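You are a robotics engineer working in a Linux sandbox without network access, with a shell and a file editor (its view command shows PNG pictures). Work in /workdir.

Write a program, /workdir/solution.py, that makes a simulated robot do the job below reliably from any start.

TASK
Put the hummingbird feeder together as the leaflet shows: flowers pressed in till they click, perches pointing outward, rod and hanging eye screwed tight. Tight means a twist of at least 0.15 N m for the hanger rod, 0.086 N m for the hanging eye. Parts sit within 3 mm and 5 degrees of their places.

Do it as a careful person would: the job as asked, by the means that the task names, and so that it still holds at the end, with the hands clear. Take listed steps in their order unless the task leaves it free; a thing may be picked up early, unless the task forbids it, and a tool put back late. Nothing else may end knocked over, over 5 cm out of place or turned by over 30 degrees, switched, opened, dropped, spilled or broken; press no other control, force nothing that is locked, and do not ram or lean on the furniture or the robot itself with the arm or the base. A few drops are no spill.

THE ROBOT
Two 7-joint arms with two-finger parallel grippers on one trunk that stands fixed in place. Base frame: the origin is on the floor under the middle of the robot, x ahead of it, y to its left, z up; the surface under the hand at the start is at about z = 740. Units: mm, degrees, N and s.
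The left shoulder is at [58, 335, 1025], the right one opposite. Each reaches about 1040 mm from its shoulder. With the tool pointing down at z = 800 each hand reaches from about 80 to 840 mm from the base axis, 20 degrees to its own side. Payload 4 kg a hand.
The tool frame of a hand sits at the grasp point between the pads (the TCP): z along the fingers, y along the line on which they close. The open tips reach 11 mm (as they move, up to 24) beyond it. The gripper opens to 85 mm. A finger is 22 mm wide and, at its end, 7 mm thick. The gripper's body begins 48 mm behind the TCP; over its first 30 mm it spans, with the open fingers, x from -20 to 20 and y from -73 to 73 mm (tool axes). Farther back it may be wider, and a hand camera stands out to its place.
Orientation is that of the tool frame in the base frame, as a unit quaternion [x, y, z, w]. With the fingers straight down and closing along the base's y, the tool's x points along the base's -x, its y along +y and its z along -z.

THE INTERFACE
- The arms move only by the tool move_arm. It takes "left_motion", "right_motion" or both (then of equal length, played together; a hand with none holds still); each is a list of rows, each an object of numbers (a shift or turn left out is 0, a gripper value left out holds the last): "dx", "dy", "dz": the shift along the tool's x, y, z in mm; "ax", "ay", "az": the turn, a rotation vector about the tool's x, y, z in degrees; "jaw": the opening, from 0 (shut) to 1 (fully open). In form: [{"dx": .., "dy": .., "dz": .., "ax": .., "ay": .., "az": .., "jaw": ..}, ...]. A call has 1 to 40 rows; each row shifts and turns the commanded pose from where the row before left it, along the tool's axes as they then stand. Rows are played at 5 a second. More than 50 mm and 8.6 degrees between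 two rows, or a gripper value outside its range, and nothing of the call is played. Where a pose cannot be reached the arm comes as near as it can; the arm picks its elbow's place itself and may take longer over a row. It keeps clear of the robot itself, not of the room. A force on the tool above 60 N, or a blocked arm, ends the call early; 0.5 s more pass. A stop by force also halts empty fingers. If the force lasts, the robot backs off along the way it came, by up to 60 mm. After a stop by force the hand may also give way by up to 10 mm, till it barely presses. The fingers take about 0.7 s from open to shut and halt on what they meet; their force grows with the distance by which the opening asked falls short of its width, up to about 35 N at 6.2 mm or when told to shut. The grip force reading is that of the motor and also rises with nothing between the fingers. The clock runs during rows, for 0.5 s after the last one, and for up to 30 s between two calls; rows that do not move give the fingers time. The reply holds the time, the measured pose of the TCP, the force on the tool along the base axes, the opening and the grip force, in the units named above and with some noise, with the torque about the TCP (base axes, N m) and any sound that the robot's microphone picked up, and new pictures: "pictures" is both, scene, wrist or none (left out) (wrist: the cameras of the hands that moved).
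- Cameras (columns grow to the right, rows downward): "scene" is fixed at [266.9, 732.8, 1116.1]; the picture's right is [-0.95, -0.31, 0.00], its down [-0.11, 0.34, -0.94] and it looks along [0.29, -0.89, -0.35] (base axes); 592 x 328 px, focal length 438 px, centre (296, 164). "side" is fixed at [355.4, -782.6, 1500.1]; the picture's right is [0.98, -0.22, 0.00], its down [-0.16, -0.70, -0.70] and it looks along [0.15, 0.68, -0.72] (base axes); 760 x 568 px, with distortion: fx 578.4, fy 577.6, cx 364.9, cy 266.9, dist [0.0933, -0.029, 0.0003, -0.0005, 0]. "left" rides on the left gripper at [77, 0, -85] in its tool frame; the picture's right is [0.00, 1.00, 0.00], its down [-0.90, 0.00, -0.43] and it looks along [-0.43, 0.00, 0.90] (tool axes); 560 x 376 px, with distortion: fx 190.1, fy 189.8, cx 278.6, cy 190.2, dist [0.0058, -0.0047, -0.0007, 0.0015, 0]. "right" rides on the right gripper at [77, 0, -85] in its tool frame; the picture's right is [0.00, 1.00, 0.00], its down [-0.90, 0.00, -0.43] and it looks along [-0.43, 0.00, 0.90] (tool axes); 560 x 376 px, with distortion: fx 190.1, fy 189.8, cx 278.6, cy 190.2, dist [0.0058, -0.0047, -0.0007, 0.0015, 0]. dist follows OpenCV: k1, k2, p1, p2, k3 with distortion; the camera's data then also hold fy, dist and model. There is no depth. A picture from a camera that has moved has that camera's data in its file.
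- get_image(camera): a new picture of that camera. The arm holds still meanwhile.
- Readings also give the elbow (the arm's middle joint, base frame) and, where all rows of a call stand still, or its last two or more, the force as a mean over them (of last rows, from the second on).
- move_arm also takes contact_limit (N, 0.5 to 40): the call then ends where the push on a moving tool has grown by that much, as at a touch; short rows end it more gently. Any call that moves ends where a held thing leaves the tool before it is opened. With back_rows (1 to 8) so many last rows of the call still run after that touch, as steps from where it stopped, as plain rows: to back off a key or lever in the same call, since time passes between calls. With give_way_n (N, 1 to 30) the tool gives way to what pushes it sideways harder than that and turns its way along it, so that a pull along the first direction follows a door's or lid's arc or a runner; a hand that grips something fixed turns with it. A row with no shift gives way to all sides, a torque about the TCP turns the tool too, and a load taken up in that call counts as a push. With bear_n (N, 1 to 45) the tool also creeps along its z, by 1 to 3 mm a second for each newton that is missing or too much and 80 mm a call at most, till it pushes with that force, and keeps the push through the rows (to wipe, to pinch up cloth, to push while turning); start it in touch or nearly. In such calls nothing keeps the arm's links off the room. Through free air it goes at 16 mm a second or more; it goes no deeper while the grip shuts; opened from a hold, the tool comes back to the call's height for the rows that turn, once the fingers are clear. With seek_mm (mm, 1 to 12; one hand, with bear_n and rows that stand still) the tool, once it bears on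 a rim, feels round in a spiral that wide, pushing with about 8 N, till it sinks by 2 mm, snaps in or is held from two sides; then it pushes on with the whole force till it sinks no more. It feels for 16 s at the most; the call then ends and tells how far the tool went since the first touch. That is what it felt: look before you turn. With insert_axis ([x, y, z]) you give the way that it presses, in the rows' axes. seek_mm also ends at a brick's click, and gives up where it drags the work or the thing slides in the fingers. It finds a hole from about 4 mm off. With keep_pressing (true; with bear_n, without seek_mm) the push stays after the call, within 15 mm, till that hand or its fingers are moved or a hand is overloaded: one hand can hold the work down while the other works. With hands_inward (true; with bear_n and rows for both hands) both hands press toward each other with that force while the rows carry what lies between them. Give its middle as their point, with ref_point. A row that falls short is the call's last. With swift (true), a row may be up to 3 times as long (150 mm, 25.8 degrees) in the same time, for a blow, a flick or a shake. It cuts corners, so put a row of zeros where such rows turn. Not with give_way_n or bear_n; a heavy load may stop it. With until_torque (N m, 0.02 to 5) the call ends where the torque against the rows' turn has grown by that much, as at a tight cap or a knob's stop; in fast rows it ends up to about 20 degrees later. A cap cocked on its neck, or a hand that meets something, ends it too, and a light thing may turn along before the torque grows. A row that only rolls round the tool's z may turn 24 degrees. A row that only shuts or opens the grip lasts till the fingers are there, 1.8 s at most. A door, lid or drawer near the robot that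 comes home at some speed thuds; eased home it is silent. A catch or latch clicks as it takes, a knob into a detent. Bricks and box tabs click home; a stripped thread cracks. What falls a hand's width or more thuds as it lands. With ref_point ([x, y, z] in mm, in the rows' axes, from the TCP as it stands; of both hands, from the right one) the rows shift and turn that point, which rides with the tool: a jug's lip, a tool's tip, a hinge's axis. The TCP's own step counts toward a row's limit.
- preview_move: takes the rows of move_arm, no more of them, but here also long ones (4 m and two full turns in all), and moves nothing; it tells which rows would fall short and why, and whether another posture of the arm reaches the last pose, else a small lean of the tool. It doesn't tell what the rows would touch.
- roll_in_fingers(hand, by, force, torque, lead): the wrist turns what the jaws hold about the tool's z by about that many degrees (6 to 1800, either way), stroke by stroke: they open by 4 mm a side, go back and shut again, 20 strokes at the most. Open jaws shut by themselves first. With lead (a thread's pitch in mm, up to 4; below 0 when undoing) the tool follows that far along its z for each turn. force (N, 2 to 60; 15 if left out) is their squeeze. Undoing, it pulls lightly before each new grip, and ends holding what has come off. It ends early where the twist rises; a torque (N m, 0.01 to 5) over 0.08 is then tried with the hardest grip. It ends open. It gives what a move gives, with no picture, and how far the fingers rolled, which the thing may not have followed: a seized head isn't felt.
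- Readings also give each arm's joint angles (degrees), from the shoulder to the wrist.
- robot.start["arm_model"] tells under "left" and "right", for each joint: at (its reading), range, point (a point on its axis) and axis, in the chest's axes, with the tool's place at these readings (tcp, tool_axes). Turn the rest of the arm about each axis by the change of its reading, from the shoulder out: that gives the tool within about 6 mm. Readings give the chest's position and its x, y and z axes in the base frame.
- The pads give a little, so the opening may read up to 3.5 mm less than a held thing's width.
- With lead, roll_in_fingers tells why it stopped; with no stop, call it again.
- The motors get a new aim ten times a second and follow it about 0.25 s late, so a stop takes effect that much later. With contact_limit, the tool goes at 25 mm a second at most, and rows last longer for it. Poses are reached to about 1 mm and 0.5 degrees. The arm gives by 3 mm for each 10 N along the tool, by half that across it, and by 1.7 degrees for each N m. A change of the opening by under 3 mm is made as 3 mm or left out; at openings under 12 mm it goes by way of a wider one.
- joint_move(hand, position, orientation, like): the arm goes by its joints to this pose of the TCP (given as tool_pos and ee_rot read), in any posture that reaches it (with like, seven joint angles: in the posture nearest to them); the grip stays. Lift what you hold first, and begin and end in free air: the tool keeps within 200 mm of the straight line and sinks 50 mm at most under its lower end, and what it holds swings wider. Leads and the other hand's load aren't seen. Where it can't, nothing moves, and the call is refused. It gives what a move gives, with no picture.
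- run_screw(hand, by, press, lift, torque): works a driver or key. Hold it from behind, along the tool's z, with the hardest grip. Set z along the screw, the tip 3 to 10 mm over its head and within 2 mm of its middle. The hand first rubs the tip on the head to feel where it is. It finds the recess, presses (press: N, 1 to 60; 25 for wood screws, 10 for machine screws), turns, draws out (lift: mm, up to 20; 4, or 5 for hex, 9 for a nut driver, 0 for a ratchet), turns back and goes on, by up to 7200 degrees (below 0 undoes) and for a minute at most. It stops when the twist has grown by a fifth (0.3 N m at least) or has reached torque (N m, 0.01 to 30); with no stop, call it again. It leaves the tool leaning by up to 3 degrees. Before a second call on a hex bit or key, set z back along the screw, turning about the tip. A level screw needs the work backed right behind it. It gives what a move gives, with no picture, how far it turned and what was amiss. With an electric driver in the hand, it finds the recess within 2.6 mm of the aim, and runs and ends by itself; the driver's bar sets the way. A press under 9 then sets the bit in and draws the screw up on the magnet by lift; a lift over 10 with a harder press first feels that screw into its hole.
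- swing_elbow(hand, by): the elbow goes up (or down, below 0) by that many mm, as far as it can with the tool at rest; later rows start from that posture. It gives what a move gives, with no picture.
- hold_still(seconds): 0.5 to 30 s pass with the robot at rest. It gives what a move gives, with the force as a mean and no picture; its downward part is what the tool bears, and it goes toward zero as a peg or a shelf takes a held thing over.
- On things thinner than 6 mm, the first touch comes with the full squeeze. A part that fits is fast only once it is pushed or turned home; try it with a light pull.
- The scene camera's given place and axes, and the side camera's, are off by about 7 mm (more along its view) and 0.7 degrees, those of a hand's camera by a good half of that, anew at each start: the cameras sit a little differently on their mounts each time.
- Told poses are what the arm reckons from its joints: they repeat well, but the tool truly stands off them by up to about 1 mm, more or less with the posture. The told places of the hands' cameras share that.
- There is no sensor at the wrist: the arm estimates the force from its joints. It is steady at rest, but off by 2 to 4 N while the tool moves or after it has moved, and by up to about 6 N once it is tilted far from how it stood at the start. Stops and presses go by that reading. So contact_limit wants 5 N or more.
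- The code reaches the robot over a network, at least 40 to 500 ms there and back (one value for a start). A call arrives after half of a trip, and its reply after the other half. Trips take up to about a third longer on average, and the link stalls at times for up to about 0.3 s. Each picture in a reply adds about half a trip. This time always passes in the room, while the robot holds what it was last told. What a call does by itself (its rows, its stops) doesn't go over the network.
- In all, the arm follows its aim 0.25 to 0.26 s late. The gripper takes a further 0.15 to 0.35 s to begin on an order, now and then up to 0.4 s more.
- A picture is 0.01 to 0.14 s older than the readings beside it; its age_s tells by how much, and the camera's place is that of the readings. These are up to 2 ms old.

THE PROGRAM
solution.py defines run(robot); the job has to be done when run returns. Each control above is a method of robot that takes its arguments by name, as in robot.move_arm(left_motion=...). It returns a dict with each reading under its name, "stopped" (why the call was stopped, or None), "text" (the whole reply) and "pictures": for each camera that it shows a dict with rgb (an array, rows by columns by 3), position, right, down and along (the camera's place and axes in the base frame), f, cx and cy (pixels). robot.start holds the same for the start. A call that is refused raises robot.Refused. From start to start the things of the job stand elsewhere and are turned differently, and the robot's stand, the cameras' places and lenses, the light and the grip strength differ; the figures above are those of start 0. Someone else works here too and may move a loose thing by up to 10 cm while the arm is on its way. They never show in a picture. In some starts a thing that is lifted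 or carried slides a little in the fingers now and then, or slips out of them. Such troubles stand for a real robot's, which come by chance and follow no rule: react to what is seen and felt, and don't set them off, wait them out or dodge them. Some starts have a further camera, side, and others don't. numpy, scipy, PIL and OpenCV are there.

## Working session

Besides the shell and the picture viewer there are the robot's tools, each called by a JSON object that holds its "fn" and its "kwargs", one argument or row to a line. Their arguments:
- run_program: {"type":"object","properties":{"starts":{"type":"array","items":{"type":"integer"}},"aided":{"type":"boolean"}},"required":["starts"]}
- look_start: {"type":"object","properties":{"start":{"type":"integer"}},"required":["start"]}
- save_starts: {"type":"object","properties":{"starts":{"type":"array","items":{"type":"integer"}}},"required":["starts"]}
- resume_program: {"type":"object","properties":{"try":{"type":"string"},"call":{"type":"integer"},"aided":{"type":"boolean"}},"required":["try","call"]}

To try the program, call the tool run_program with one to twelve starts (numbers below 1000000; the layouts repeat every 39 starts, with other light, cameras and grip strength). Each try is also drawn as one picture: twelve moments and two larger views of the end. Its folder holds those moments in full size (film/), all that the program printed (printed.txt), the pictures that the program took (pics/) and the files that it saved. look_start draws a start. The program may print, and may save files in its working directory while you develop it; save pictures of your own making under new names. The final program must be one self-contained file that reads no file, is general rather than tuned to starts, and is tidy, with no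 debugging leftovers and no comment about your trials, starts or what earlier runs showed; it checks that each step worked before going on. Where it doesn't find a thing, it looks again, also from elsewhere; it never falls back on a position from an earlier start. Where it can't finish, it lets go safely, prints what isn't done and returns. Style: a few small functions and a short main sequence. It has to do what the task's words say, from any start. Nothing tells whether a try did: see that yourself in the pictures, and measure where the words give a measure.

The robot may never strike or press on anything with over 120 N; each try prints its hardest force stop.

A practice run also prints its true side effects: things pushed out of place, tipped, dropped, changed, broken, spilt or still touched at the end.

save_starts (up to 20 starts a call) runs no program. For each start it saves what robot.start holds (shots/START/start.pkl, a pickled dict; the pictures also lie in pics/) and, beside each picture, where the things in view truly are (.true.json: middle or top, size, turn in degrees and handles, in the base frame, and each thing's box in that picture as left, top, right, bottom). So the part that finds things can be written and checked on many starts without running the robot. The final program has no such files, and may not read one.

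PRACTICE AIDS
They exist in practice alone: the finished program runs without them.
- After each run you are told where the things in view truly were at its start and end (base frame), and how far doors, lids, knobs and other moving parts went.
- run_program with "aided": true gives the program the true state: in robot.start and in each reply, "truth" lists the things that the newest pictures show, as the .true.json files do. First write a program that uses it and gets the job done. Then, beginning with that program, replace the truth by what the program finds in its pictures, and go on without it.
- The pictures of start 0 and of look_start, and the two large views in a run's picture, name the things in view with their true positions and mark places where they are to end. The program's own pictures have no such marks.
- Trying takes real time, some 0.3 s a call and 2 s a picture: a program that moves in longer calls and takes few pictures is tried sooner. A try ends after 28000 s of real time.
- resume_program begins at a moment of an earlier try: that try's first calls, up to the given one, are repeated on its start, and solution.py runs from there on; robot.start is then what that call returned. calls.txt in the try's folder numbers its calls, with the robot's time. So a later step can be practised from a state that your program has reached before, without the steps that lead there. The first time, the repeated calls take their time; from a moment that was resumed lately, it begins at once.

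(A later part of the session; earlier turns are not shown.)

```bash
cd /workdir && ls runs/014_start0 && grep -v ' play ' runs/014_start0/log.txt | cut -c1-330 | grep -v 'notice' | head -150
```

```text
calls.txt
film
film.png
log.txt
pics
printed.txt
solution.py
[16.8|59] l mount [ 3.73  3.95 -5.36 -0.33  0.07 -0.02]
[31.4|73] r mount [ 3.42  2.02  8.26 -0.08  0.03 -0.49]
[31.4|99] r site [642.29  64.19 740.  ] 40.66 [340.  30. 740.] 133.16
[31.4|99] r plan cost 3.7 left bowl[642.3  64.2 740. ] y-1 t0 s0.97 w7.4 hc0.0 lean 0 roll 104 -> [340.  30. 740.] t0 ground
[64.9|127] l plan cost 0.9 left bowl[642.2  63.6 740. ] y-1 t0 s0.96 w7.4 hc0.0 lean 0 roll 104 -> [340.  30. 740.] t0 ground
[70.8|134] l in hand [ 0.05 -0.16  0.02 -0.    1.47 -0.  ] 0.72
[76.7|142] l plan cost 4.5 left cover[409.6 179.1 739.5] y29 t0 s1.00 w32 hc0.0 lean 0 roll 98 -> [340.  30. 769.] t0 seat
[80.6|148] l plan cost 4.5 left cover[409.4 179.5 739.5] y29 t0 s1.03 w32 hc0.0 lean 0 roll 98 -> [340.  30. 769.] t0 seat
[86.7|156] l in hand [ 0.56  0.19 -0.   -0.    0.02  0.  ] 0.99
[89.4|165] l in hand [ 1.11  0.73  0.    0.   -0.24  0.  ] 1.00
[89.4|165] l refit [-3.24  0.6   0.    0.    0.   -0.  ] 0.87
[95.5|177] l inserted cover 1.30
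[96.8|185] l plan cost 4.0 left flower[ 370.3 -199.1  740. ] y-4 t0 s0.87 w25.4 hc0.6 lean 10 roll 101 -> [383.  40. 782.] t0 seat
[106.0|206] l plan cost 3.2 left flower[ 371. -197.  740.] y-9 t0 s0.93 w25.4 hc0.6 lean 10 roll 96 -> [383.  40. 782.] t0 seat
[115.5|217] l in hand [ 0.34  0.52  0.06 -0.    1.66 -0.  ] 1.00
[118.8|222] l in hand [-0.27  1.11  0.18 -0.    3.84 -0.  ] 1.00
[118.8|222] l refit [-1.02 -0.19  0.    0.    0.   -0.06] 0.98
[121.5|228] l inserted flower 3.70
[128.4|245] l pressed -1.48 snap
[128.4|248] l plan cost 5.2 right flower[ 514.  -490.1  740. ] y-3 t0 s0.90 w25.4 hc0.6 lean 10 roll 111 -> [328.  78. 782.] t0 seat
[137.7|272] r plan cost 3.2 right flower[ 514.1 -490.1  740. ] y5 t0 s0.84 w25.4 hc0.6 lean 10 roll 110 -> [328.  78. 782.] t0 seat
[147.1|283] r in hand [ 0.97  0.19  0.05 -0.   -1.88  0.  ] 0.91
[152.2|294] r in hand [ 1.    0.05  0.01 -0.   -0.39  0.  ] 0.78
[152.2|294] r refit [-0.25 -0.05  0.    0.    0.    0.02] 1.00
[154.8|300] r inserted flower 3.60
[161.8|311] r pressed -0.78 snap
[161.8|313] r plan cost 5.0 right flower[ 433.6 -302.1  740. ] y-3 t0 s0.92 w25.4 hc0.6 lean 10 roll 152 -> [344. -15. 782.] t0 seat
[167.7|331] r plan cost 3.2 right flower[ 434.1 -305.1  740. ] y1 t0 s0.84 w25.4 hc0.6 lean 10 roll 148 -> [344. -15. 782.] t0 seat
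[174.8|343] r in hand [-0.23 -0.01  0.01 -0.    0.48 -0.  ] 0.89
[178.3|355] r in hand [-0.14 -0.44  0.03 -0.    1.4  -0.  ] 0.98
[178.3|355] r refit [ 0.67  0.56  0.    0.    0.   -0.23] 0.97
[180.9|363] r inserted flower 3.90
[188.0|376] r pressed -0.98 snap
[188.0|377] r plan cost 5.9 right flower[ 718.6 -416.3  740. ] y-5 t0 s0.83 w25.4 hc0.6 lean 10 roll 134 -> [290.  24. 782.] t0 seat
[193.2|390] r plan cost 3.4 right flower[ 717.8 -415.8  740. ] y-7 t0 s0.77 w25.4 hc0.6 lean 10 roll 116 -> [290.  24. 782.] t0 seat
[198.9|403] r in hand [ 0.13  0.26  0.05 -0.   -1.99  0.  ] 0.89
[204.2|420] r in hand [ 0.9   0.32  0.05  0.   -1.98  0.  ] 0.94
[204.2|420] r refit [0.25 1.04 0.   0.   0.   0.38] 0.99
[206.8|427] r inserted flower 3.50
[213.8|442] r pressed -0.38 snap
[213.8|442] r plan cost 8.3 right perch[424.8 -99.4 740. ] y-52 t0 s0.83 w16 hc0.0 lean 0 roll 85 -> [352. -52. 780.] t0 seat
[218.1|452] r plan cost 7.8 right perch[425.  -98.6 740. ] y-52 t0 s0.92 w16 hc0.0 lean 0 roll 85 -> [352. -52. 780.] t0 seat
[224.3|465] r in hand [-0.3  -0.14 -0.    0.    0.34  0.  ] 1.00
[227.3|472] r in hand [-0.21 -0.35 -0.    0.    0.59 -0.  ] 0.78
[227.3|472] r refit [-0.37 -0.24  0.    0.    0.   -0.02] 0.88
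[230.6|479] r refit [ 0.23  0.03  0.    0.    0.   -0.16] 0.75
[232.0|482] r inserted perch -0.10
[234.9|486] r refit [ 0.07 -0.24  0.    0.    0.   -0.37] 0.74
[234.9|486] r perch [-0.33  0.68  0.    0.    0.    0.28] 0.73
[234.9|486] r plan cost 8.9 right perch[ 595.7 -270.7  740. ] y-50 t0 s0.79 w16 hc0.0 lean 0 roll 57 -> [422.  47. 780.] t0 seat
[239.0|492] r plan cost 7.6 right perch[ 596.8 -271.2  740. ] y-50 t0 s0.92 w16 hc0.0 lean 0 roll 57 -> [422.  47. 780.] t0 seat
[244.3|499] r in hand [-1.35 -0.38 -0.    0.   -0.56  0.  ] 0.96
[247.8|504] r in hand [-1.39 -0.11 -0.   -0.   -0.57  0.  ] 1.00
[247.8|504] r refit [1.08 0.63 0.   0.   0.   0.35] 0.78
[251.2|511] r refit [0.04 0.27 0.   0.   0.   0.29] 0.65
[252.6|514] r inserted perch -0.10
[255.4|518] r refit [ 0.49 -0.35  0.    0.    0.    0.35] 0.76
[255.4|518] r perch [ 0.26  0.01  0.    0.    0.   -0.31] 0.75
[255.4|518] r plan cost 10.3 right perch[ 620.9 -424.3  740. ] y-6 t0 s0.89 w16 hc0.0 lean 0 roll 177 -> [323. 118. 780.] t0 seat
[260.6|525] r plan cost 7.7 right perch[ 621.  -424.3  740. ] y-6 t0 s0.91 w16 hc0.0 lean 0 roll 177 -> [323. 118. 780.] t0 seat
[265.8|531] r in hand [-0.98 -0.32 -0.    0.   -0.25 -0.  ] 0.82
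[271.1|539] r in hand [-0.74 -0.4  -0.    0.   -0.06  0.  ] 0.95
[271.1|539] r refit [-1.37  0.44  0.    0.    0.   -0.13] 0.92
[274.4|545] r refit [ 0.32 -0.2   0.    0.    0.    0.1 ] 1.00
[275.8|547] r inserted perch -0.20
[278.4|551] r refit [-0.32 -0.62  0.    0.    0.    0.03] 0.81
[278.4|551] r perch [-0.06 -0.44  0.    0.    0.    0.03] 0.70
[278.4|551] r plan cost 15.1 right perch[ 295.5 -335.   737.7] y-27 t1 s0.88 w16 hc0.0 lean 20 roll 137 -> [252.  17. 780.] t0 seat
[282.1|556] r plan cost 13.5 right perch[ 296.2 -334.2  737.7] y-27 t1 s0.91 w16 hc0.0 lean 20 roll 137 -> [252.  17. 780.] t0 seat
[287.1|562] r in hand [-1.27 -0.38  0.03 -0.    0.91 -0.  ] 0.63
[293.4|572] r in hand [-0.79  1.03 -0.02  0.   -1.15 -0.  ] 0.62
[293.4|572] r refit [ 0.4  -0.76  0.    0.    0.   -0.18] 0.70
[296.7|578] r refit [0.31 0.08 0.   0.   0.   0.49] 0.61
[298.1|582] r inserted perch 0.13
[300.9|587] r refit [ 1.31 -0.1   0.    0.    0.    0.62] 0.76
[300.9|587] r perch [ 0.69 -0.13  0.    0.    0.   -0.73] 0.69
[300.9|587] r plan cost 4.7 right washer[501.2 -99.3 740. ] y1 t0 s0.95 w25.8 hc0.0 lean 0 roll 307 -> [339.  32. 798.] t0 seat
[305.1|594] r plan cost 3.5 right washer[500.9 -99.9 740. ] y0 t0 s0.97 w25.8 hc0.0 lean 0 roll 307 -> [339.  32. 798.] t0 seat
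[310.3|599] r in hand [-1.21 -0.01  0.01 -0.    2.2   0.  ] 0.93
[313.8|605] r in hand [-1.66  0.29  0.05 -0.    3.79 -0.  ] 0.86
[313.8|605] r refit [ 0.12 -0.03  0.    0.    0.    0.25] 0.87
[336.2|652] r inserted washer 1.70
[337.8|654] r plan cost 4.2 left rod[700.4 271.8 740. ] y-11 t0 s0.85 w5.4 hc0.0 lean 0 roll 94 -> [339.  32. 806.] t0 seat
[344.5|663] l plan cost 1.7 left rod[700.5 271.7 740. ] y-11 t0 s0.90 w5.4 hc0.0 lean 0 roll 95 -> [339.  32. 806.] t0 seat
[350.5|669] l in hand [ 1.96 -0.9   0.01 -0.   -1.15 -0.  ] 0.96
[358.4|678] l in hand [ 4.57 -0.25  0.    0.   -0.86  0.  ] 0.82
[358.4|678] l refit [ 0.55  0.73  0.    0.    0.   -1.6 ] 0.87
[360.9|681] l inserted rod 8.60
[376.9|705] l refit [1.5  2.16 0.   0.   0.   0.77] 0.78
[389.4|725] l rod 9.40 4.20
[396.3|732] l refit [0.73 0.25 0.   0.   0.   2.62] 0.79
[408.2|754] l rod 8.60 3.60
[415.0|762] l refit [1.15 2.57 0.   0.   0.   0.69] 0.78
[426.7|786] l rod 7.90 2.60
[433.5|794] l refit [ 1.18 -0.32  0.    0.    0.    1.04] 0.80
[445.2|820] l rod 6.90 1.60
[452.1|829] l refit [0.21 0.2  0.   0.   0.   1.54] 0.78
[463.9|858] l rod 6.40 1.10
[470.8|868] l refit [1.16 1.45 0.   0.   0.   0.41] 0.77
[482.5|898] l rod 5.30 0.20
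[489.7|907] l refit [0.98 0.35 0.   0.   0.   1.42] 0.77
[501.4|932] l rod 4.70 -0.50
[508.6|941] l refit [ 1.18  0.54  0.    0.    0.   -1.55] 0.80
[520.5|969] l rod 4.00 -0.60
[527.2|976] l refit [ 3.02  0.74  0.    0.    0.   -0.3 ] 0.79
[534.1|988] l rod 4.20 -0.40
[535.9|991] l plan cost 1.7 left moat[574.7 225.4 740. ] y-1 t0 s0.91 w53.8 hc0.0 lean 0 roll 211 -> [351.  40. 896.] t0 seat
[540.7|997] l plan cost 0.5 left moat[574.5 226.  740. ] y-2 t0 s1.00 w53.8 hc0.0 lean 0 roll 210 -> [351.  40. 896.] t0 seat
[546.4|1005] l in hand [ 0.2  -1.01  0.    0.    0.86 -0.  ] 1.00
[550.1|1011] l in hand [-0.99 -1.54  0.01 -0.    2.07 -0.  ] 0.83
[550.1|1011] l refit [-1.56 -0.88  0.    0.    0.   -3.77] 0.81
[554.0|1018] l inserted moat 2.40
[555.2|1020] l plan cost 20.0 left eye[ 608.2 -111.   751.7] y-155 t90 s0.86 w28 hc0.2 lean 45 roll 140 -> [520. 160. 740.] t0 ground
[561.7|1030] l plan cost 18.5 left eye[ 607.5 -108.6  751.7] y-155 t90 s0.78 w28 hc0.2 lean 45 roll 140 -> [520. 160. 740.] t0 ground
[568.5|1038] l TROUBLE the fingers missed the eye
[575.5|1055] l plan cost 4.3 right eye[ 628.9 -132.6  740. ] y86 t0 s0.86 w4.2 hc0.0 lean 0 roll 293 -> [349.  38. 926.] t0 seat
[583.3|1074] r plan cost 1.3 right eye[ 628.2 -134.9  740. ] y85 t0 s0.87 w4.2 hc0.0 lean 0 roll 295 -> [349.  38. 926.] t0 seat
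[589.5|1088] r in hand [ 0.63  0.07  0.01  0.   -1.9  -0.  ] 1.00
[598.2|1113] r in hand [ 1.44 -0.42  0.03 -0.   -3.18 -0.  ] 0.75
[598.2|1113] r refit [-2.33 -0.21  0.    0.    0.    5.01] 0.71
[600.8|1120] r inserted eye 5.30
[614.1|1168] r refit [-0.4   0.79  0.    0.    0.    2.61] 0.68
[614.1|1168] r eye -3
[628.5|1207] r refit [-0.07 -0.51  0.    0.    0.    2.02] 0.70
[628.5|1207] r eye -2
[644.8|1252] r refit [-0.76  0.39  0.    0.    0.    1.71] 0.72
[644.8|1252] r eye -2
[659.0|1300] r refit [ 0.02 -0.27  0.    0.    0.   -2.89] 0.66
[659.0|1300] r eye 3
[675.0|1336] r refit [-0.67  0.33  0.    0.    0.   -2.3 ] 0.71
[675.0|1336] r eye 2
[689.2|1362] r refit [-0.12 -0.34  0.    0.    0.    1.75] 0.66
[689.2|1362] r eye -2
[705.1|1392] r refit [-2.83  2.39  0.    0.    0.    3.54] 0.68
[705.1|1392] r eye 1
[719.4|1417] r refit [-0.69  2.24  0.    0.    0.    1.73] 0.71
[719.4|1417] r eye 36
```

View /workdir/runs/014_start0/film.png

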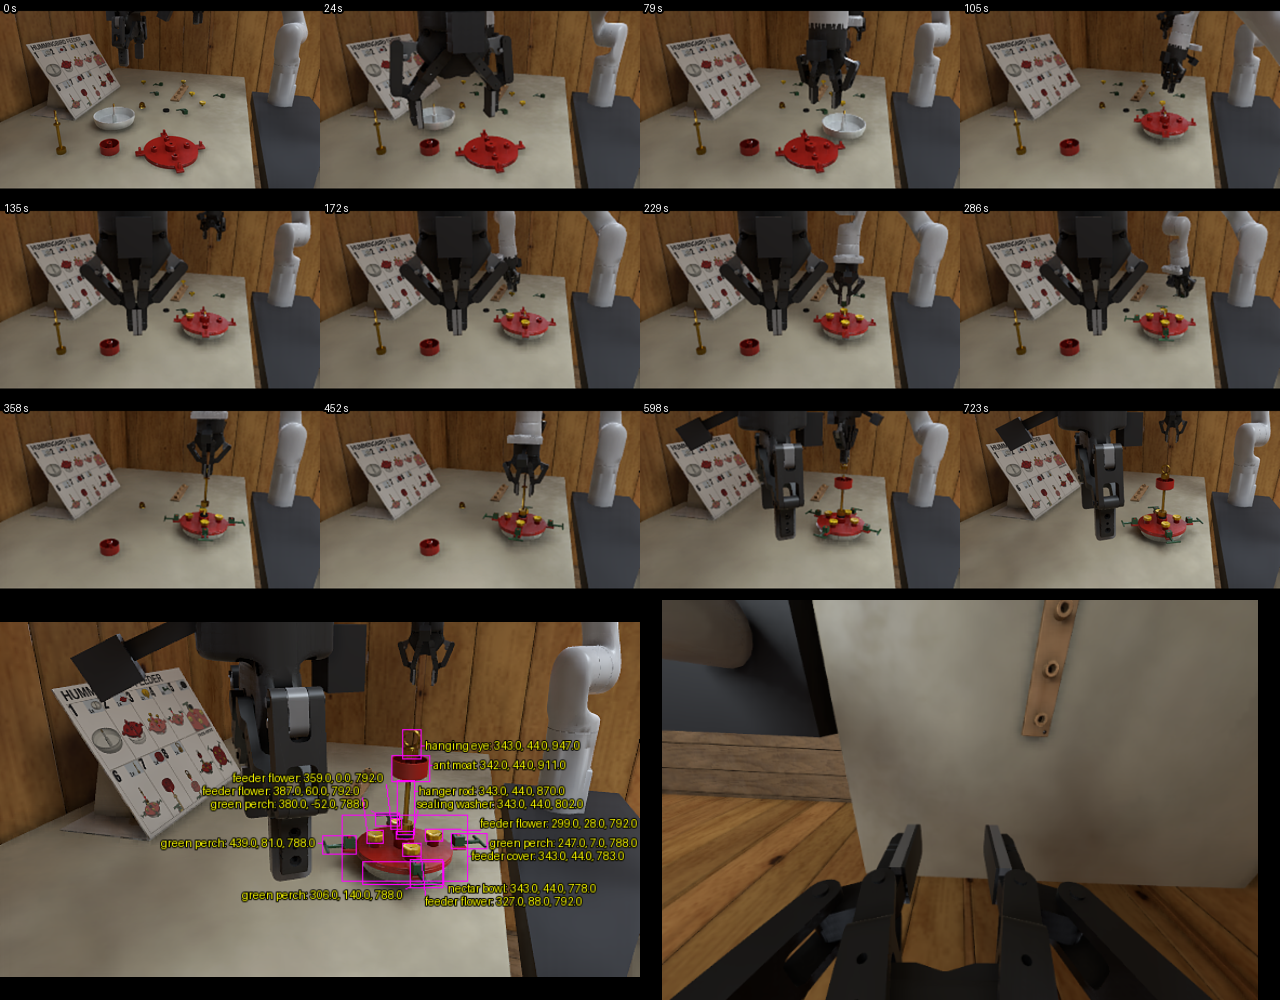

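```bash
cd /workdir && grep -v ' play ' runs/014_start2/log.txt | cut -c1-520 | sed -n '20,75p'
```

```text
[131.1|215] l in hand [ 1.14 -0.38  0.02 -0.   -0.65 -0.  ] 0.94
[131.1|215] l refit [ 0.42 -0.46  0.    0.    0.   -0.2 ] 1.00
[134.5|220] l inserted flower 3.60
[142.8|235] l pressed -0.98 snap
[142.8|239] l plan cost 4.3 left flower[ 355.9 -115.8  740. ] y-6 t0 s0.89 w25.4 hc0.6 lean 10 roll 85 -> [359.  64. 782.] t0 seat
[151.9|263] l notice [perch[ 581.6 -320.   740. ] y88 t0 s0.85; flower[ 666.5 -277.1  740. ] y-8 t0 s0.91; washer[496.8 420.8 740. ] y-2 t0 s0.85; moat[564.8 515.7 740. ] y-2 t0 s0.99; rod[720.9 235.4 740. ] y-5 t0 s0.88; perch[ 583.4 -401.7  740. ] y-93 t0 s0.92; perch[ 437.1 -480.4  740. ] y173 t0 s0.81; flower[ 619.9 -206.6  740. ] y-7 t0 s0.95; perch[511.7   0.2 740. ] y166 t0 s0.94; eye[570.1 -89.4 751.7] y-164 t90 s0.85; flower[ 356.3 -116.   740. ] y-0 t0 s0.92] [leaflet[794.  -50.2 740. ] y1 t0 s1.00; rack[
[151.9|267] l plan cost 3.3 left flower[ 356.3 -116.   740. ] y-0 t0 s0.92 w25.4 hc0.6 lean 10 roll 90 -> [359.  64. 782.] t0 seat
[161.7|277] l in hand [-0.32 -0.32 -0.01 -0.    1.58  0.  ] 0.86
[165.2|284] l in hand [ 1.1  -0.26  0.03 -0.   -1.4   0.  ] 0.92
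[165.2|284] l refit [ 0.11 -1.31  0.    0.    0.   -0.31] 1.00
[168.5|291] l inserted flower 3.60
[176.9|306] l pressed -0.78 snap
[176.9|309] l plan cost 6.0 right flower[ 666.5 -277.1  740. ] y-8 t0 s0.91 w25.4 hc0.6 lean 10 roll 99 -> [407. 109. 782.] t0 seat
[186.4|326] r notice [washer[496.8 420.8 740. ] y-2 t0 s0.85; moat[564.8 515.7 740. ] y-2 t0 s0.99; rod[720.9 235.4 740. ] y-5 t0 s0.88; perch[ 583.4 -401.7  740. ] y-93 t0 s0.92; perch[ 437.1 -480.4  740. ] y173 t0 s0.81; perch[511.7   0.2 740. ] y166 t0 s0.94; eye[570.1 -89.4 751.7] y-164 t90 s0.85; perch[ 580.8 -320.7  740. ] y88 t0 s0.84; flower[ 666.3 -278.1  740. ] y-5 t0 s0.92; flower[ 618.8 -207.   740. ] y0 t0 s0.81] [leaflet[794.  -50.2 740. ] y1 t0 s1.00; rack[ 494.9 -279.3  740. ] y90 t0 s0.88]
[186.4|329] r plan cost 3.2 right flower[ 666.3 -278.1  740. ] y-5 t0 s0.92 w25.4 hc0.6 lean 10 roll 96 -> [407. 109. 782.] t0 seat
[194.8|348] r in hand [-0.73 -0.14  0.03 -0.    1.56 -0.  ] 0.90
[199.1|359] r in hand [-0.09  0.09  0.01 -0.    0.34 -0.  ] 1.00
[199.1|359] r refit [-1.53 -0.3   0.    0.    0.    0.88] 0.97
[202.4|365] r inserted flower 3.40
[210.6|377] r pressed -0.78 snap
[210.6|378] r plan cost 4.8 right flower[ 618.8 -207.   740. ] y0 t0 s0.81 w25.4 hc0.6 lean 10 roll 87 -> [311. 109. 782.] t0 seat
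[216.5|391] r notice [washer[496.8 420.8 740. ] y-2 t0 s0.85; moat[564.8 515.7 740. ] y-2 t0 s0.99; rod[720.9 235.4 740. ] y-5 t0 s0.88; perch[ 583.4 -401.7  740. ] y-93 t0 s0.92; perch[ 437.1 -480.4  740. ] y173 t0 s0.81; perch[511.7   0.2 740. ] y166 t0 s0.94; eye[570.1 -89.4 751.7] y-164 t90 s0.85; perch[ 580.8 -320.7  740. ] y88 t0 s0.84; flower[ 619.6 -206.8  740. ] y7 t0 s0.89] [leaflet[794.  -50.2 740. ] y1 t0 s1.00; rack[ 494.9 -279.3  740. ] y90 t0 s0.88]
[216.5|392] r plan cost 3.2 right flower[ 619.6 -206.8  740. ] y7 t0 s0.89 w25.4 hc0.6 lean 10 roll 80 -> [311. 109. 782.] t0 seat
[222.9|405] r TROUBLE the fingers missed the flower
[230.1|424] r notice [washer[496.8 420.8 740. ] y-2 t0 s0.85; moat[564.8 515.7 740. ] y-2 t0 s0.99; rod[720.9 235.4 740. ] y-5 t0 s0.88; perch[ 583.4 -401.7  740. ] y-93 t0 s0.92; perch[ 437.1 -480.4  740. ] y173 t0 s0.81; perch[511.7   0.2 740. ] y166 t0 s0.94; eye[569.1 -88.6 751.7] y-163 t90 s0.78; perch[ 581.2 -320.5  740. ] y88 t0 s0.86; flower[ 671.7 -286.4  759.8] y4 t180 s0.94] [leaflet[794.  -50.2 740. ] y1 t0 s1.00; rack[ 494.9 -279.3  740. ] y90 t0 s0.88]
[230.1|424] r plan None
[271.9|493] r notice [moat[565.2 515.7 740. ] y3 t0 s0.98; rod[720.9 235.4 740. ] y-4 t0 s0.88; perch[ 581.6 -319.9  740. ] y88 t0 s0.88; flower[ 672.1 -285.6  759.8] y-4 t180 s0.91; washer[496.8 421.1 740. ] y3 t0 s0.84; perch[511.2   1.1 740. ] y166 t0 s0.85; eye[569.9 -88.4 751.7] y-163 t90 s0.78; perch[ 583.8 -400.9  740. ] y-92 t0 s0.76; perch[ 437.7 -480.7  740. ] y174 t0 s0.80] [leaflet[794.  -50.2 740. ] y1 t0 s1.00; rack[ 494.9 -279.3  740. ] y90 t0 s0.88]
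[271.9|494] r plan None
[317.1|549] r notice [perch[511.1   0.9 740. ] y166 t0 s0.92; flower[ 671.8 -285.7  759.8] y-5 t180 s0.83; perch[ 436.7 -480.3  740. ] y174 t0 s0.77; eye[569.4 -88.9 751.7] y-163 t90 s0.79; rod[721.  235.8 740. ] y-3 t0 s0.91; moat[564.7 515.6 740. ] y1 t0 s1.00; perch[ 580.7 -319.8  740. ] y88 t0 s0.87; washer[496.8 421.  740. ] y4 t0 s0.89; perch[ 583.  -402.4  740. ] y-92 t0 s0.80] [leaflet[794.  -50.2 740. ] y1 t0 s1.00; rack[ 494.9 -279.3  740. ] y90 t0 s0.88]
[317.1|550] r plan None
[366.4|602] r notice [moat[565.1 515.7 740. ] y-3 t0 s1.00; perch[510.9   1.  740. ] y166 t0 s0.85; rod[721.1 235.5 740. ] y-16 t0 s0.90; perch[ 581.5 -319.9  740. ] y88 t0 s0.88; washer[496.7 420.9 740. ] y2 t0 s0.84; flower[ 672.  -285.7  759.8] y1 t180 s0.93; perch[ 583.6 -401.2  740. ] y-92 t0 s0.83; eye[569.8 -88.5 751.7] y-162 t90 s0.76; perch[ 437.4 -480.8  740. ] y174 t0 s0.80] [leaflet[794.  -50.2 740. ] y1 t0 s1.00; rack[ 494.9 -279.3  740. ] y90 t0 s0.88]
[366.4|603] r plan None
[409.6|651] r notice [perch[511.1   1.  740. ] y166 t0 s0.89; flower[ 671.9 -285.8  759.8] y-3 t180 s0.87; perch[ 436.7 -480.3  740. ] y173 t0 s0.82; rod[721.1 235.7 740. ] y3 t0 s0.90; eye[569.1 -88.9 751.7] y-164 t90 s0.78; moat[565.  515.5 740. ] y-2 t0 s1.00; perch[ 581.1 -320.   740. ] y88 t0 s0.88; washer[594.  501.5 752.9] y72 t90 s0.50; washer[497.1 420.9 740. ] y4 t0 s0.87; perch[ 583.3 -402.1  740. ] y-92 t0 s0.81] [leaflet[794.  -50.2 740. ] y1 t0 s1.00; rack[ 494.9 -279.3  740. ] y90 t0 s0.88]
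[409.6|652] r plan None
[455.5|701] r notice [moat[565.1 515.8 740. ] y3 t0 s1.00; rod[721.1 235.2 740. ] y2 t0 s0.91; perch[ 581.3 -320.   740. ] y88 t0 s0.89; perch[ 437.6 -481.   740. ] y174 t0 s0.81; flower[ 671.9 -285.8  759.8] y1 t180 s0.91; perch[510.7   0.9 740. ] y166 t0 s0.80; washer[496.7 421.1 740. ] y1 t0 s0.82; perch[ 583.6 -401.1  740. ] y-92 t0 s0.86; eye[569.  -88.6 751.7] y-164 t90 s0.75] [leaflet[794.  -50.2 740. ] y1 t0 s1.00; rack[ 494.9 -279.3  740. ] y90 t0 s0.88]
[455.5|702] r plan None
[499.8|749] r notice [perch[511.1   1.1 740. ] y166 t0 s0.92; eye[569.3 -88.8 751.7] y-163 t90 s0.75; flower[ 671.6 -285.9  759.8] y-2 t180 s0.88; perch[ 436.7 -480.7  740. ] y173 t0 s0.83; rod[720.9 235.6 740. ] y-1 t0 s0.90; moat[564.9 515.5 740. ] y-1 t0 s1.00; perch[ 580.7 -319.7  740. ] y88 t0 s0.89; washer[594.6 503.3 752.9] y63 t90 s0.49; washer[497. 421. 740.] y4 t0 s0.86; perch[ 583. -402.  740.] y-92 t0 s0.82] [leaflet[794.  -50.2 740. ] y1 t0 s1.00; rack[ 494.9 -279.3  740. ] y90 t0 s0.88]
[499.8|750] r plan None
[546.2|800] r notice [moat[565.  515.8 740. ] y-7 t0 s1.00; eye[569.5 -88.6 751.7] y-163 t90 s0.78; rod[721.1 235.2 740. ] y-2 t0 s0.90; perch[511.   1. 740.] y166 t0 s0.82; perch[ 581.1 -319.9  740. ] y88 t0 s0.90; flower[ 671.6 -285.9  759.8] y6 t180 s0.91; washer[496.6 421.1 740. ] y6 t0 s0.83; perch[ 583.3 -401.2  740. ] y-92 t0 s0.88; perch[ 437.2 -480.9  740. ] y173 t0 s0.77] [leaflet[794.  -50.2 740. ] y1 t0 s1.00; rack[ 494.9 -279.3  740. ] y90 t0 s0.88]
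[546.2|800] r TROUBLE found no way to take the flower
[558.0|812] r notice [moat[565.  515.8 740. ] y-7 t0 s1.00; eye[569.5 -88.6 751.7] y-163 t90 s0.78; rod[721.1 235.2 740. ] y-2 t0 s0.90; perch[511.   1. 740.] y166 t0 s0.82; perch[ 581.1 -319.9  740. ] y88 t0 s0.90; flower[ 671.6 -285.9  759.8] y6 t180 s0.91; washer[496.6 421.1 740. ] y6 t0 s0.83; perch[ 583.3 -401.2  740. ] y-92 t0 s0.88; perch[ 437.  -480.9  740. ] y173 t0 s0.90] [leaflet[794.  -50.2 740. ] y1 t0 s1.00; rack[ 494.9 -279.3  740. ] y90 t0 s0.88]
[558.0|812] r plan None
[596.7|861] r notice [perch[511.1   0.8 740. ] y166 t0 s0.92; flower[ 671.9 -285.7  759.8] y-5 t180 s0.87; perch[ 436.6 -480.4  740. ] y173 t0 s0.85; moat[564.9 515.7 740. ] y2 t0 s1.00; perch[ 580.9 -319.7  740. ] y88 t0 s0.86; washer[923.3 104.  740. ] y3 t0 s0.49; washer[497.  421.1 740. ] y4 t0 s0.88; rod[721.  235.6 740. ] y-2 t0 s0.89; eye[569.2 -89.1 751.7] y-164 t90 s0.74; perch[ 583.2 -402.   740. ] y-92 t0 s0.81] [leaflet[794.  -50.2 740. ] y1 t0 s1.00; rack[ 494.9 -279.3  740. ] y90 t0 s0.88]
[596.7|862] r plan None
[642.6|915] r notice [moat[565.2 515.8 740. ] y1 t0 s1.00; washer[496.9 421.1 740. ] y0 t0 s0.85; rod[721.  235.4 740. ] y-2 t0 s0.91; perch[510.7   0.9 740. ] y166 t0 s0.82; perch[ 581.2 -320.   740. ] y88 t0 s0.88; perch[ 437.2 -480.9  740. ] y173 t0 s0.76; flower[ 671.8 -285.6  759.8] y0 t180 s0.90; perch[ 583.3 -401.1  740. ] y-92 t0 s0.84; eye[569.1 -88.7 751.7] y-163 t90 s0.78] [leaflet[794.  -50.2 740. ] y1 t0 s1.00; rack[ 494.9 -279.3  740. ] y90 t0 s0.88]
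[642.6|916] r plan None
[685.9|968] r notice [perch[511.1   1.  740. ] y166 t0 s0.91; rod[721.1 235.6 740. ] y-1 t0 s0.89; moat[564.8 515.5 740. ] y-0 t0 s0.99; perch[ 580.9 -319.8  740. ] y88 t0 s0.87; washer[595.4 503.2 752.9] y62 t90 s0.45; washer[496.9 420.9 740. ] y4 t0 s0.88; eye[569.2 -89.  751.7] y-164 t90 s0.81; flower[ 671.8 -285.7  759.8] y-5 t180 s0.84; perch[ 583.1 -402.   740. ] y-92 t0 s0.76; perch[ 436.7 -480.5  740. ] y173 t0 s0.82] [leaflet[794.  -50.2 740. ] y1 t0 s1.00; rack[ 494.9 -279.3  740. ] y90 t0 s0.88]
[685.9|969] r plan None
[733.4|1023] r notice [moat[565.1 515.7 740. ] y6 t0 s1.00; rod[721.1 235.3 740. ] y-5 t0 s0.91; perch[ 581.4 -319.8  740. ] y88 t0 s0.87; flower[ 671.7 -285.5  759.8] y1 t180 s0.90; washer[496.8 420.9 740. ] y-3 t0 s0.84; perch[ 583.5 -401.   740. ] y-92 t0 s0.79; eye[569.4 -88.7 751.7] y-163 t90 s0.77; perch[510.6   0.9 740. ] y166 t0 s0.79; perch[ 437.6 -480.6  740. ] y174 t0 s0.80] [leaflet[794.  -50.2 740. ] y1 t0 s1.00; rack[ 494.9 -279.3  740. ] y90 t0 s0.88]
[733.4|1024] r plan None
[778.7|1108] r notice [perch[511.1   0.9 740. ] y166 t0 s0.92; eye[569.4 -88.9 751.7] y-163 t90 s0.78; moat[564.8 515.5 740. ] y-2 t0 s0.99; washer[594.7 503.9 752.9] y62 t90 s0.45; washer[496.9 420.9 740. ] y2 t0 s0.88; rod[721.1 235.9 740. ] y-4 t0 s0.91; flower[ 671.9 -285.6  759.8] y-5 t180 s0.84; perch[ 580.8 -319.6  740. ] y88 t0 s0.85; perch[ 583.3 -401.9  740. ] y-92 t0 s0.84; perch[ 436.8 -480.6  740. ] y173 t0 s0.83] [leaflet[794.  -50.2 740. ] y1 t0 s1.00; rack[ 494.9 -279.3  740. ] y90 t0 s0.88]
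[778.7|1108] r plan None
[829.8|1205] r notice [moat[565.  515.7 740. ] y-8 t0 s0.98; washer[496.8 421.  740. ] y1 t0 s0.86; flower[ 671.8 -285.7  759.8] y2 t180 s0.89; perch[510.6   1.2 740. ] y166 t0 s0.77; rod[721.  235.3 740. ] y-12 t0 s0.90; perch[ 581.1 -319.8  740. ] y88 t0 s0.88; eye[569.5 -88.4 751.7] y-163 t90 s0.77; perch[ 583.4 -401.4  740. ] y-92 t0 s0.83; perch[ 437.3 -481.   740. ] y173 t0 s0.80] [leaflet[794.  -50.2 740. ] y1 t0 s1.00; rack[ 494.9 -279.3  740. ] y90 t0 s0.88]
[829.8|1205] r plan None
[876.5|1272] r notice [perch[510.9   0.9 740. ] y166 t0 s0.88; flower[ 671.6 -285.7  759.8] y-12 t180 s0.87; perch[ 436.7 -480.8  740. ] y173 t0 s0.82; eye[569.2 -88.8 751.7] y-163 t90 s0.76; rod[720.9 235.7 740. ] y-0 t0 s0.91; moat[564.8 515.7 740. ] y0 t0 s0.99; perch[ 580.7 -319.9  740. ] y88 t0 s0.86; washer[496.9 421.  740. ] y4 t0 s0.89; perch[ 583.3 -402.   740. ] y-92 t0 s0.80] [leaflet[794.  -50.2 740. ] y1 t0 s1.00; rack[ 494.9 -279.3  740. ] y90 t0 s0.88]
[876.5|1272] r TROUBLE found no way to take the flower
```

```bash
cd /workdir && ls runs/014_start2/pics | head -60 | tr '\n' ' '; grep -n ' play ' runs/014_start2/log.txt | awk -F'[][|]' '$2>210 && $2<232' | cut -c1-420; sed -n '/^7[0-9] /p;/^8[0-9] /p' runs/014_start2/calls.txt | cut -c1-150; grep -v ' play ' runs/014_start2/log.txt | grep -v notice| cut -c1-220 | tail -22
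```

```text
000_left.json 000_left.png 000_right.json 000_right.png 000_scene.json 000_scene.png 000_side.json 000_side.png 002_left.json 002_left.png 003_left.json 003_left.png 005_left.json 005_left.png 006_left.json 006_left.png 008_left.json 008_left.png 009_left.json 009_left.png 012_right.json 012_right.png 013_right.json 013_right.png 015_right.json 015_right.png 016_right.json 016_right.png 018_right.json 018_right.png 019_right.json 019_right.png 023_left.json 023_left.png 024_left.json 024_left.png 028_left.json 028_left.png 033_left.json 033_left.png 035_left.json 035_left.png 039_left.json 039_left.png 040_left.json 040_left.png 047_left.json 047_left.png 049_left.json 049_left.png 053_left.json 053_left.png 054_left.json 054_left.png 064_left.json 064_left.png 066_left.json 066_left.png 070_left.json 070_left.png 111:[210.6|377] r play 2 {} [ 0.37 -0.51 -0.65  0.    0.   -0.  ] p=[405.9 110.9 825.9] roll=88 gap=0.0 F=[-2.2, -3.9, 13.0] Tz=0.05 q7=63.1  
114:[214.6|386] r play 12 {'swift': True, 'pictures': 'wrist'} [-1.72 -0.35  6.58  0.36 -0.11 -0.07] p=[ 559.3 -274.2  832.5] roll=81 gap=38.0 F=[0.8, -1.2, 2.3] Tz=-0.01 q7=73.4  
115:[216.5|391] r play 4 {'swift': True, 'pictures': 'wrist'} [ 0.36 -0.04  0.12  0.2  -0.13 -0.08] p=[ 627.6 -256.7  814.6] roll=82 gap=38.0 F=[-2.8, -0.5, -0.1] Tz=0.02 q7=75.6  
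118:[219.5|397] r play 5 {'swift': True} [-0.18  0.15 -0.2  -0.02  0.01  0.17] p=[ 620.8 -210.3  790.7] roll=81 gap=38.0 F=[-1.0, -1.7, -0.6] Tz=0.08 q7=76.6  
119:[221.3|400] r play 3 {'contact_limit': 6, 'swift': False} [-0.35  0.31 -0.07 -0.09 -0.09  0.16] p=[ 621.  -210.4  776.4] roll=81 gap=38.0 F=[-1.3, -2.8, 0.1] Tz=0.08 q7=76.5  
120:[222.9|405] r play 1 {'pictures': 'wrist'} [-0.23  0.41 -0.46  0.06 -0.13 -0.2 ] p=[ 621.2 -210.4  776.8] roll=80 gap=0.0 F=[-1.0, -2.3, -0.6] Tz=0.08 q7=76.8  
122:[224.5|407] r play 1 {} [-0.16  0.29 -0.32  0.04 -0.09 -0.14] p=[ 621.2 -210.4  776.8] roll=80 gap=12.0 F=[-1.0, -2.4, -0.5] Tz=0.1 q7=76.8  
123:[227.2|413] r play 8 {'swift': True, 'pictures': 'wrist'} [-0.13 -0.55  0.3  -0.13 -0.1  -0.18] p=[ 668.4 -226.2  939.7] roll=28 gap=85.1 F=[-2.2, 0.8, -0.6] Tz=0.03 q7=129.2  
124:[230.1|422] r play 9 {'swift': True, 'pictures': 'wrist'} [-0.22 -0.76  0.3  -0.12  0.2   0.26] p=[ 596.7 -254.3  939.7] roll=127 gap=85.1 F=[-0.9, 0.3, -0.4] Tz=0.02 q7=62.9  
70 205.7 s move_arm
71 207.1 s move_arm
72 209.3 s move_arm
73 210.6 s move_arm
74 214.6 s move_arm
75 216.5 s move_arm
76 219.5 s move_arm
77 221.3 s move_arm
78 222.9 s move_arm
79 224.5 s move_arm
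80 227.2 s move_arm
81 230.1 s move_arm
82 234.6 s move_arm
83 237.5 s move_arm
84 240.2 s move_arm
85 242.9 s move_arm
86 246.1 s move_arm
87 249.3 s move_arm
88 252.2 s move_arm
89 253.8 s move_arm
[876.5|1272] r TROUBLE found no way to take the flower
[892.3|1295] r plan None
[933.3|1355] r plan None
[981.0|1419] r plan None
[1031.1|1491] r plan None
[1078.2|1551] r plan None
[1128.1|1613] r plan None
[1177.4|1714] r plan None
[1228.7|1821] r TROUBLE found no way to take the flower
[1243.6|1849] r plan cost 5.0 right flower[ 670.6 -284.   729.8] y-0 t6 s0.87 w25.4 hc0.6 lean 4 roll 247 -> [404.  90. 782.] t0 seat
[1249.1|1862] r plan cost 2.9 right flower[ 670.8 -285.5  729.8] y-2 t6 s0.85 w25.4 hc0.6 lean 4 roll 248 -> [404.  90. 782.] t0 seat
[1256.7|1874] r in hand [-1.62  0.34 -0.03  0.    4.21 -0.  ] 0.75
[1261.4|1886] r in hand [ 0.2  -0.42  0.02  0.   -0.89 -0.  ] 0.62
[1261.4|1886] r refit [ 0.79 -0.03  0.    0.    0.   -1.03] 0.48
[1261.4|1886] r TROUBLE the feeder is not where it stood
[1276.9|1916] r plan cost 5.5 right flower[ 670.8 -285.5  729.8] y-2 t6 s1.00 w25.4 hc0.6 lean 4 roll 248 -> [406. 110. 782.] t0 seat
[1283.3|1928] r plan cost 3.0 right flower[ 670.3 -284.9  729.8] y3 t6 s0.82 w25.4 hc0.6 lean 4 roll 243 -> [406. 110. 782.] t0 seat
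[1291.0|1939] r in hand [-0.32  1.49 -0.01 -0.    0.37  0.  ] 0.62
[1295.3|1947] r in hand [ 0.31  0.43  0.02  0.   -1.05 -0.  ] 0.58
[1295.3|1947] r refit [-0.72  0.33  0.    0.    0.    1.33] 0.99
[1318.3|2021] r inserted flower 11.65
[1318.3|2021] r TROUBLE the flower did not go in
```

```bash
cd /workdir && cat mont.py; python - <<'E'
import cv2,numpy as np
ims=[cv2.imread(f'runs/014_start2/pics/{n}_right.png') for n in ('075','078','080','081')]
m=np.vstack([np.hstack(ims[:2]),np.hstack(ims[2:])])
cv2.imwrite('v/m.png',cv2.resize(m,None,fx=1.4,fy=1.4,interpolation=cv2.INTER_CUBIC))
E
```

```text
import sys,cv2,numpy as np
def mont(files,out,cols=3,scale=1.0):
    ims=[cv2.imread(f) if isinstance(f,str) else f for f in files]
    h=max(i.shape[0] for i in ims);w=max(i.shape[1] for i in ims)
    rows=(len(ims)+cols-1)//cols
    M=np.zeros((rows*h,cols*w,3),np.uint8)
    for k,i in enumerate(ims):
        M[k//cols*h:k//cols*h+i.shape[0],k%cols*w:k%cols*w+i.shape[1]]=i
    if scale!=1: M=cv2.resize(M,None,fx=scale,fy=scale,interpolation=cv2.INTER_AREA if scale<1 else cv2.INTER_CUBIC)
    cv2.imwrite(out,M)
if __name__=='__main__':
    mont(sys.argv[4:],sys.argv[1],int(sys.argv[2]),float(sys.argv[3]))[ WARN:0@0.014] global loadsave.cpp:275 findDecoder imread_('runs/014_start2/pics/075_right.png'): can't open/read file: check file path/integrity
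[ WARN:0@0.014] global loadsave.cpp:275 findDecoder imread_('runs/014_start2/pics/078_right.png'): can't open/read file: check file path/integrity
[ WARN:0@0.014] global loadsave.cpp:275 findDecoder imread_('runs/014_start2/pics/080_right.png'): can't open/read file: check file path/integrity
[ WARN:0@0.014] global loadsave.cpp:275 findDecoder imread_('runs/014_start2/pics/081_right.png'): can't open/read file: check file path/integrity
Traceback (most recent call last):
  File "<stdin>", line 4, in <module>
cv2.error: OpenCV(4.12.0) :-1: error: (-5:Bad argument) in function 'resize'
> Overload resolution failed:
>  - src data type = object is not supported
>  - Expected Ptr<cv::UMat> for argument 'src'
```

```bash
cd /workdir && ls runs/014_start2/pics/*.png | sed 's/.*\///' | sed -n '26,50p' | tr '\n' ' '; cat runs/014_start2/pics/023_left.json | head -c 900
```

```text
053_left.png 054_left.png 064_left.png 066_left.png 070_left.png 071_left.png 082_right.png 083_right.png 087_right.png 088_right.png 098_right.png 099_right.png 102_right.png 105_right.png 106_right.png 108_left.png 110_left.png 111_left.png 112_left.png 113_left.png 114_left.png 117_right.png 118_right.png 119_right.png 120_right.png {"position": [562.0, 60.7, 1044.0], "right": [-0.9843, 0.1762, -0.0003], "down": [0.1585, 0.8864, 0.435], "along": [0.077, 0.4283, -0.9004], "f": 190.1, "cx": 278.6, "cy": 190.2, "fy": 189.8, "dist": [0.0058, -0.0047, -0.0007, 0.0015, 0], "model": "radial", "age_s": 0.025}
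```

```bash
cd /workdir && python mont.py v/m.png 2 1.4 runs/014_start2/pics/{099,102,105,106}_right.png && echo ok
```

```text
ok
```

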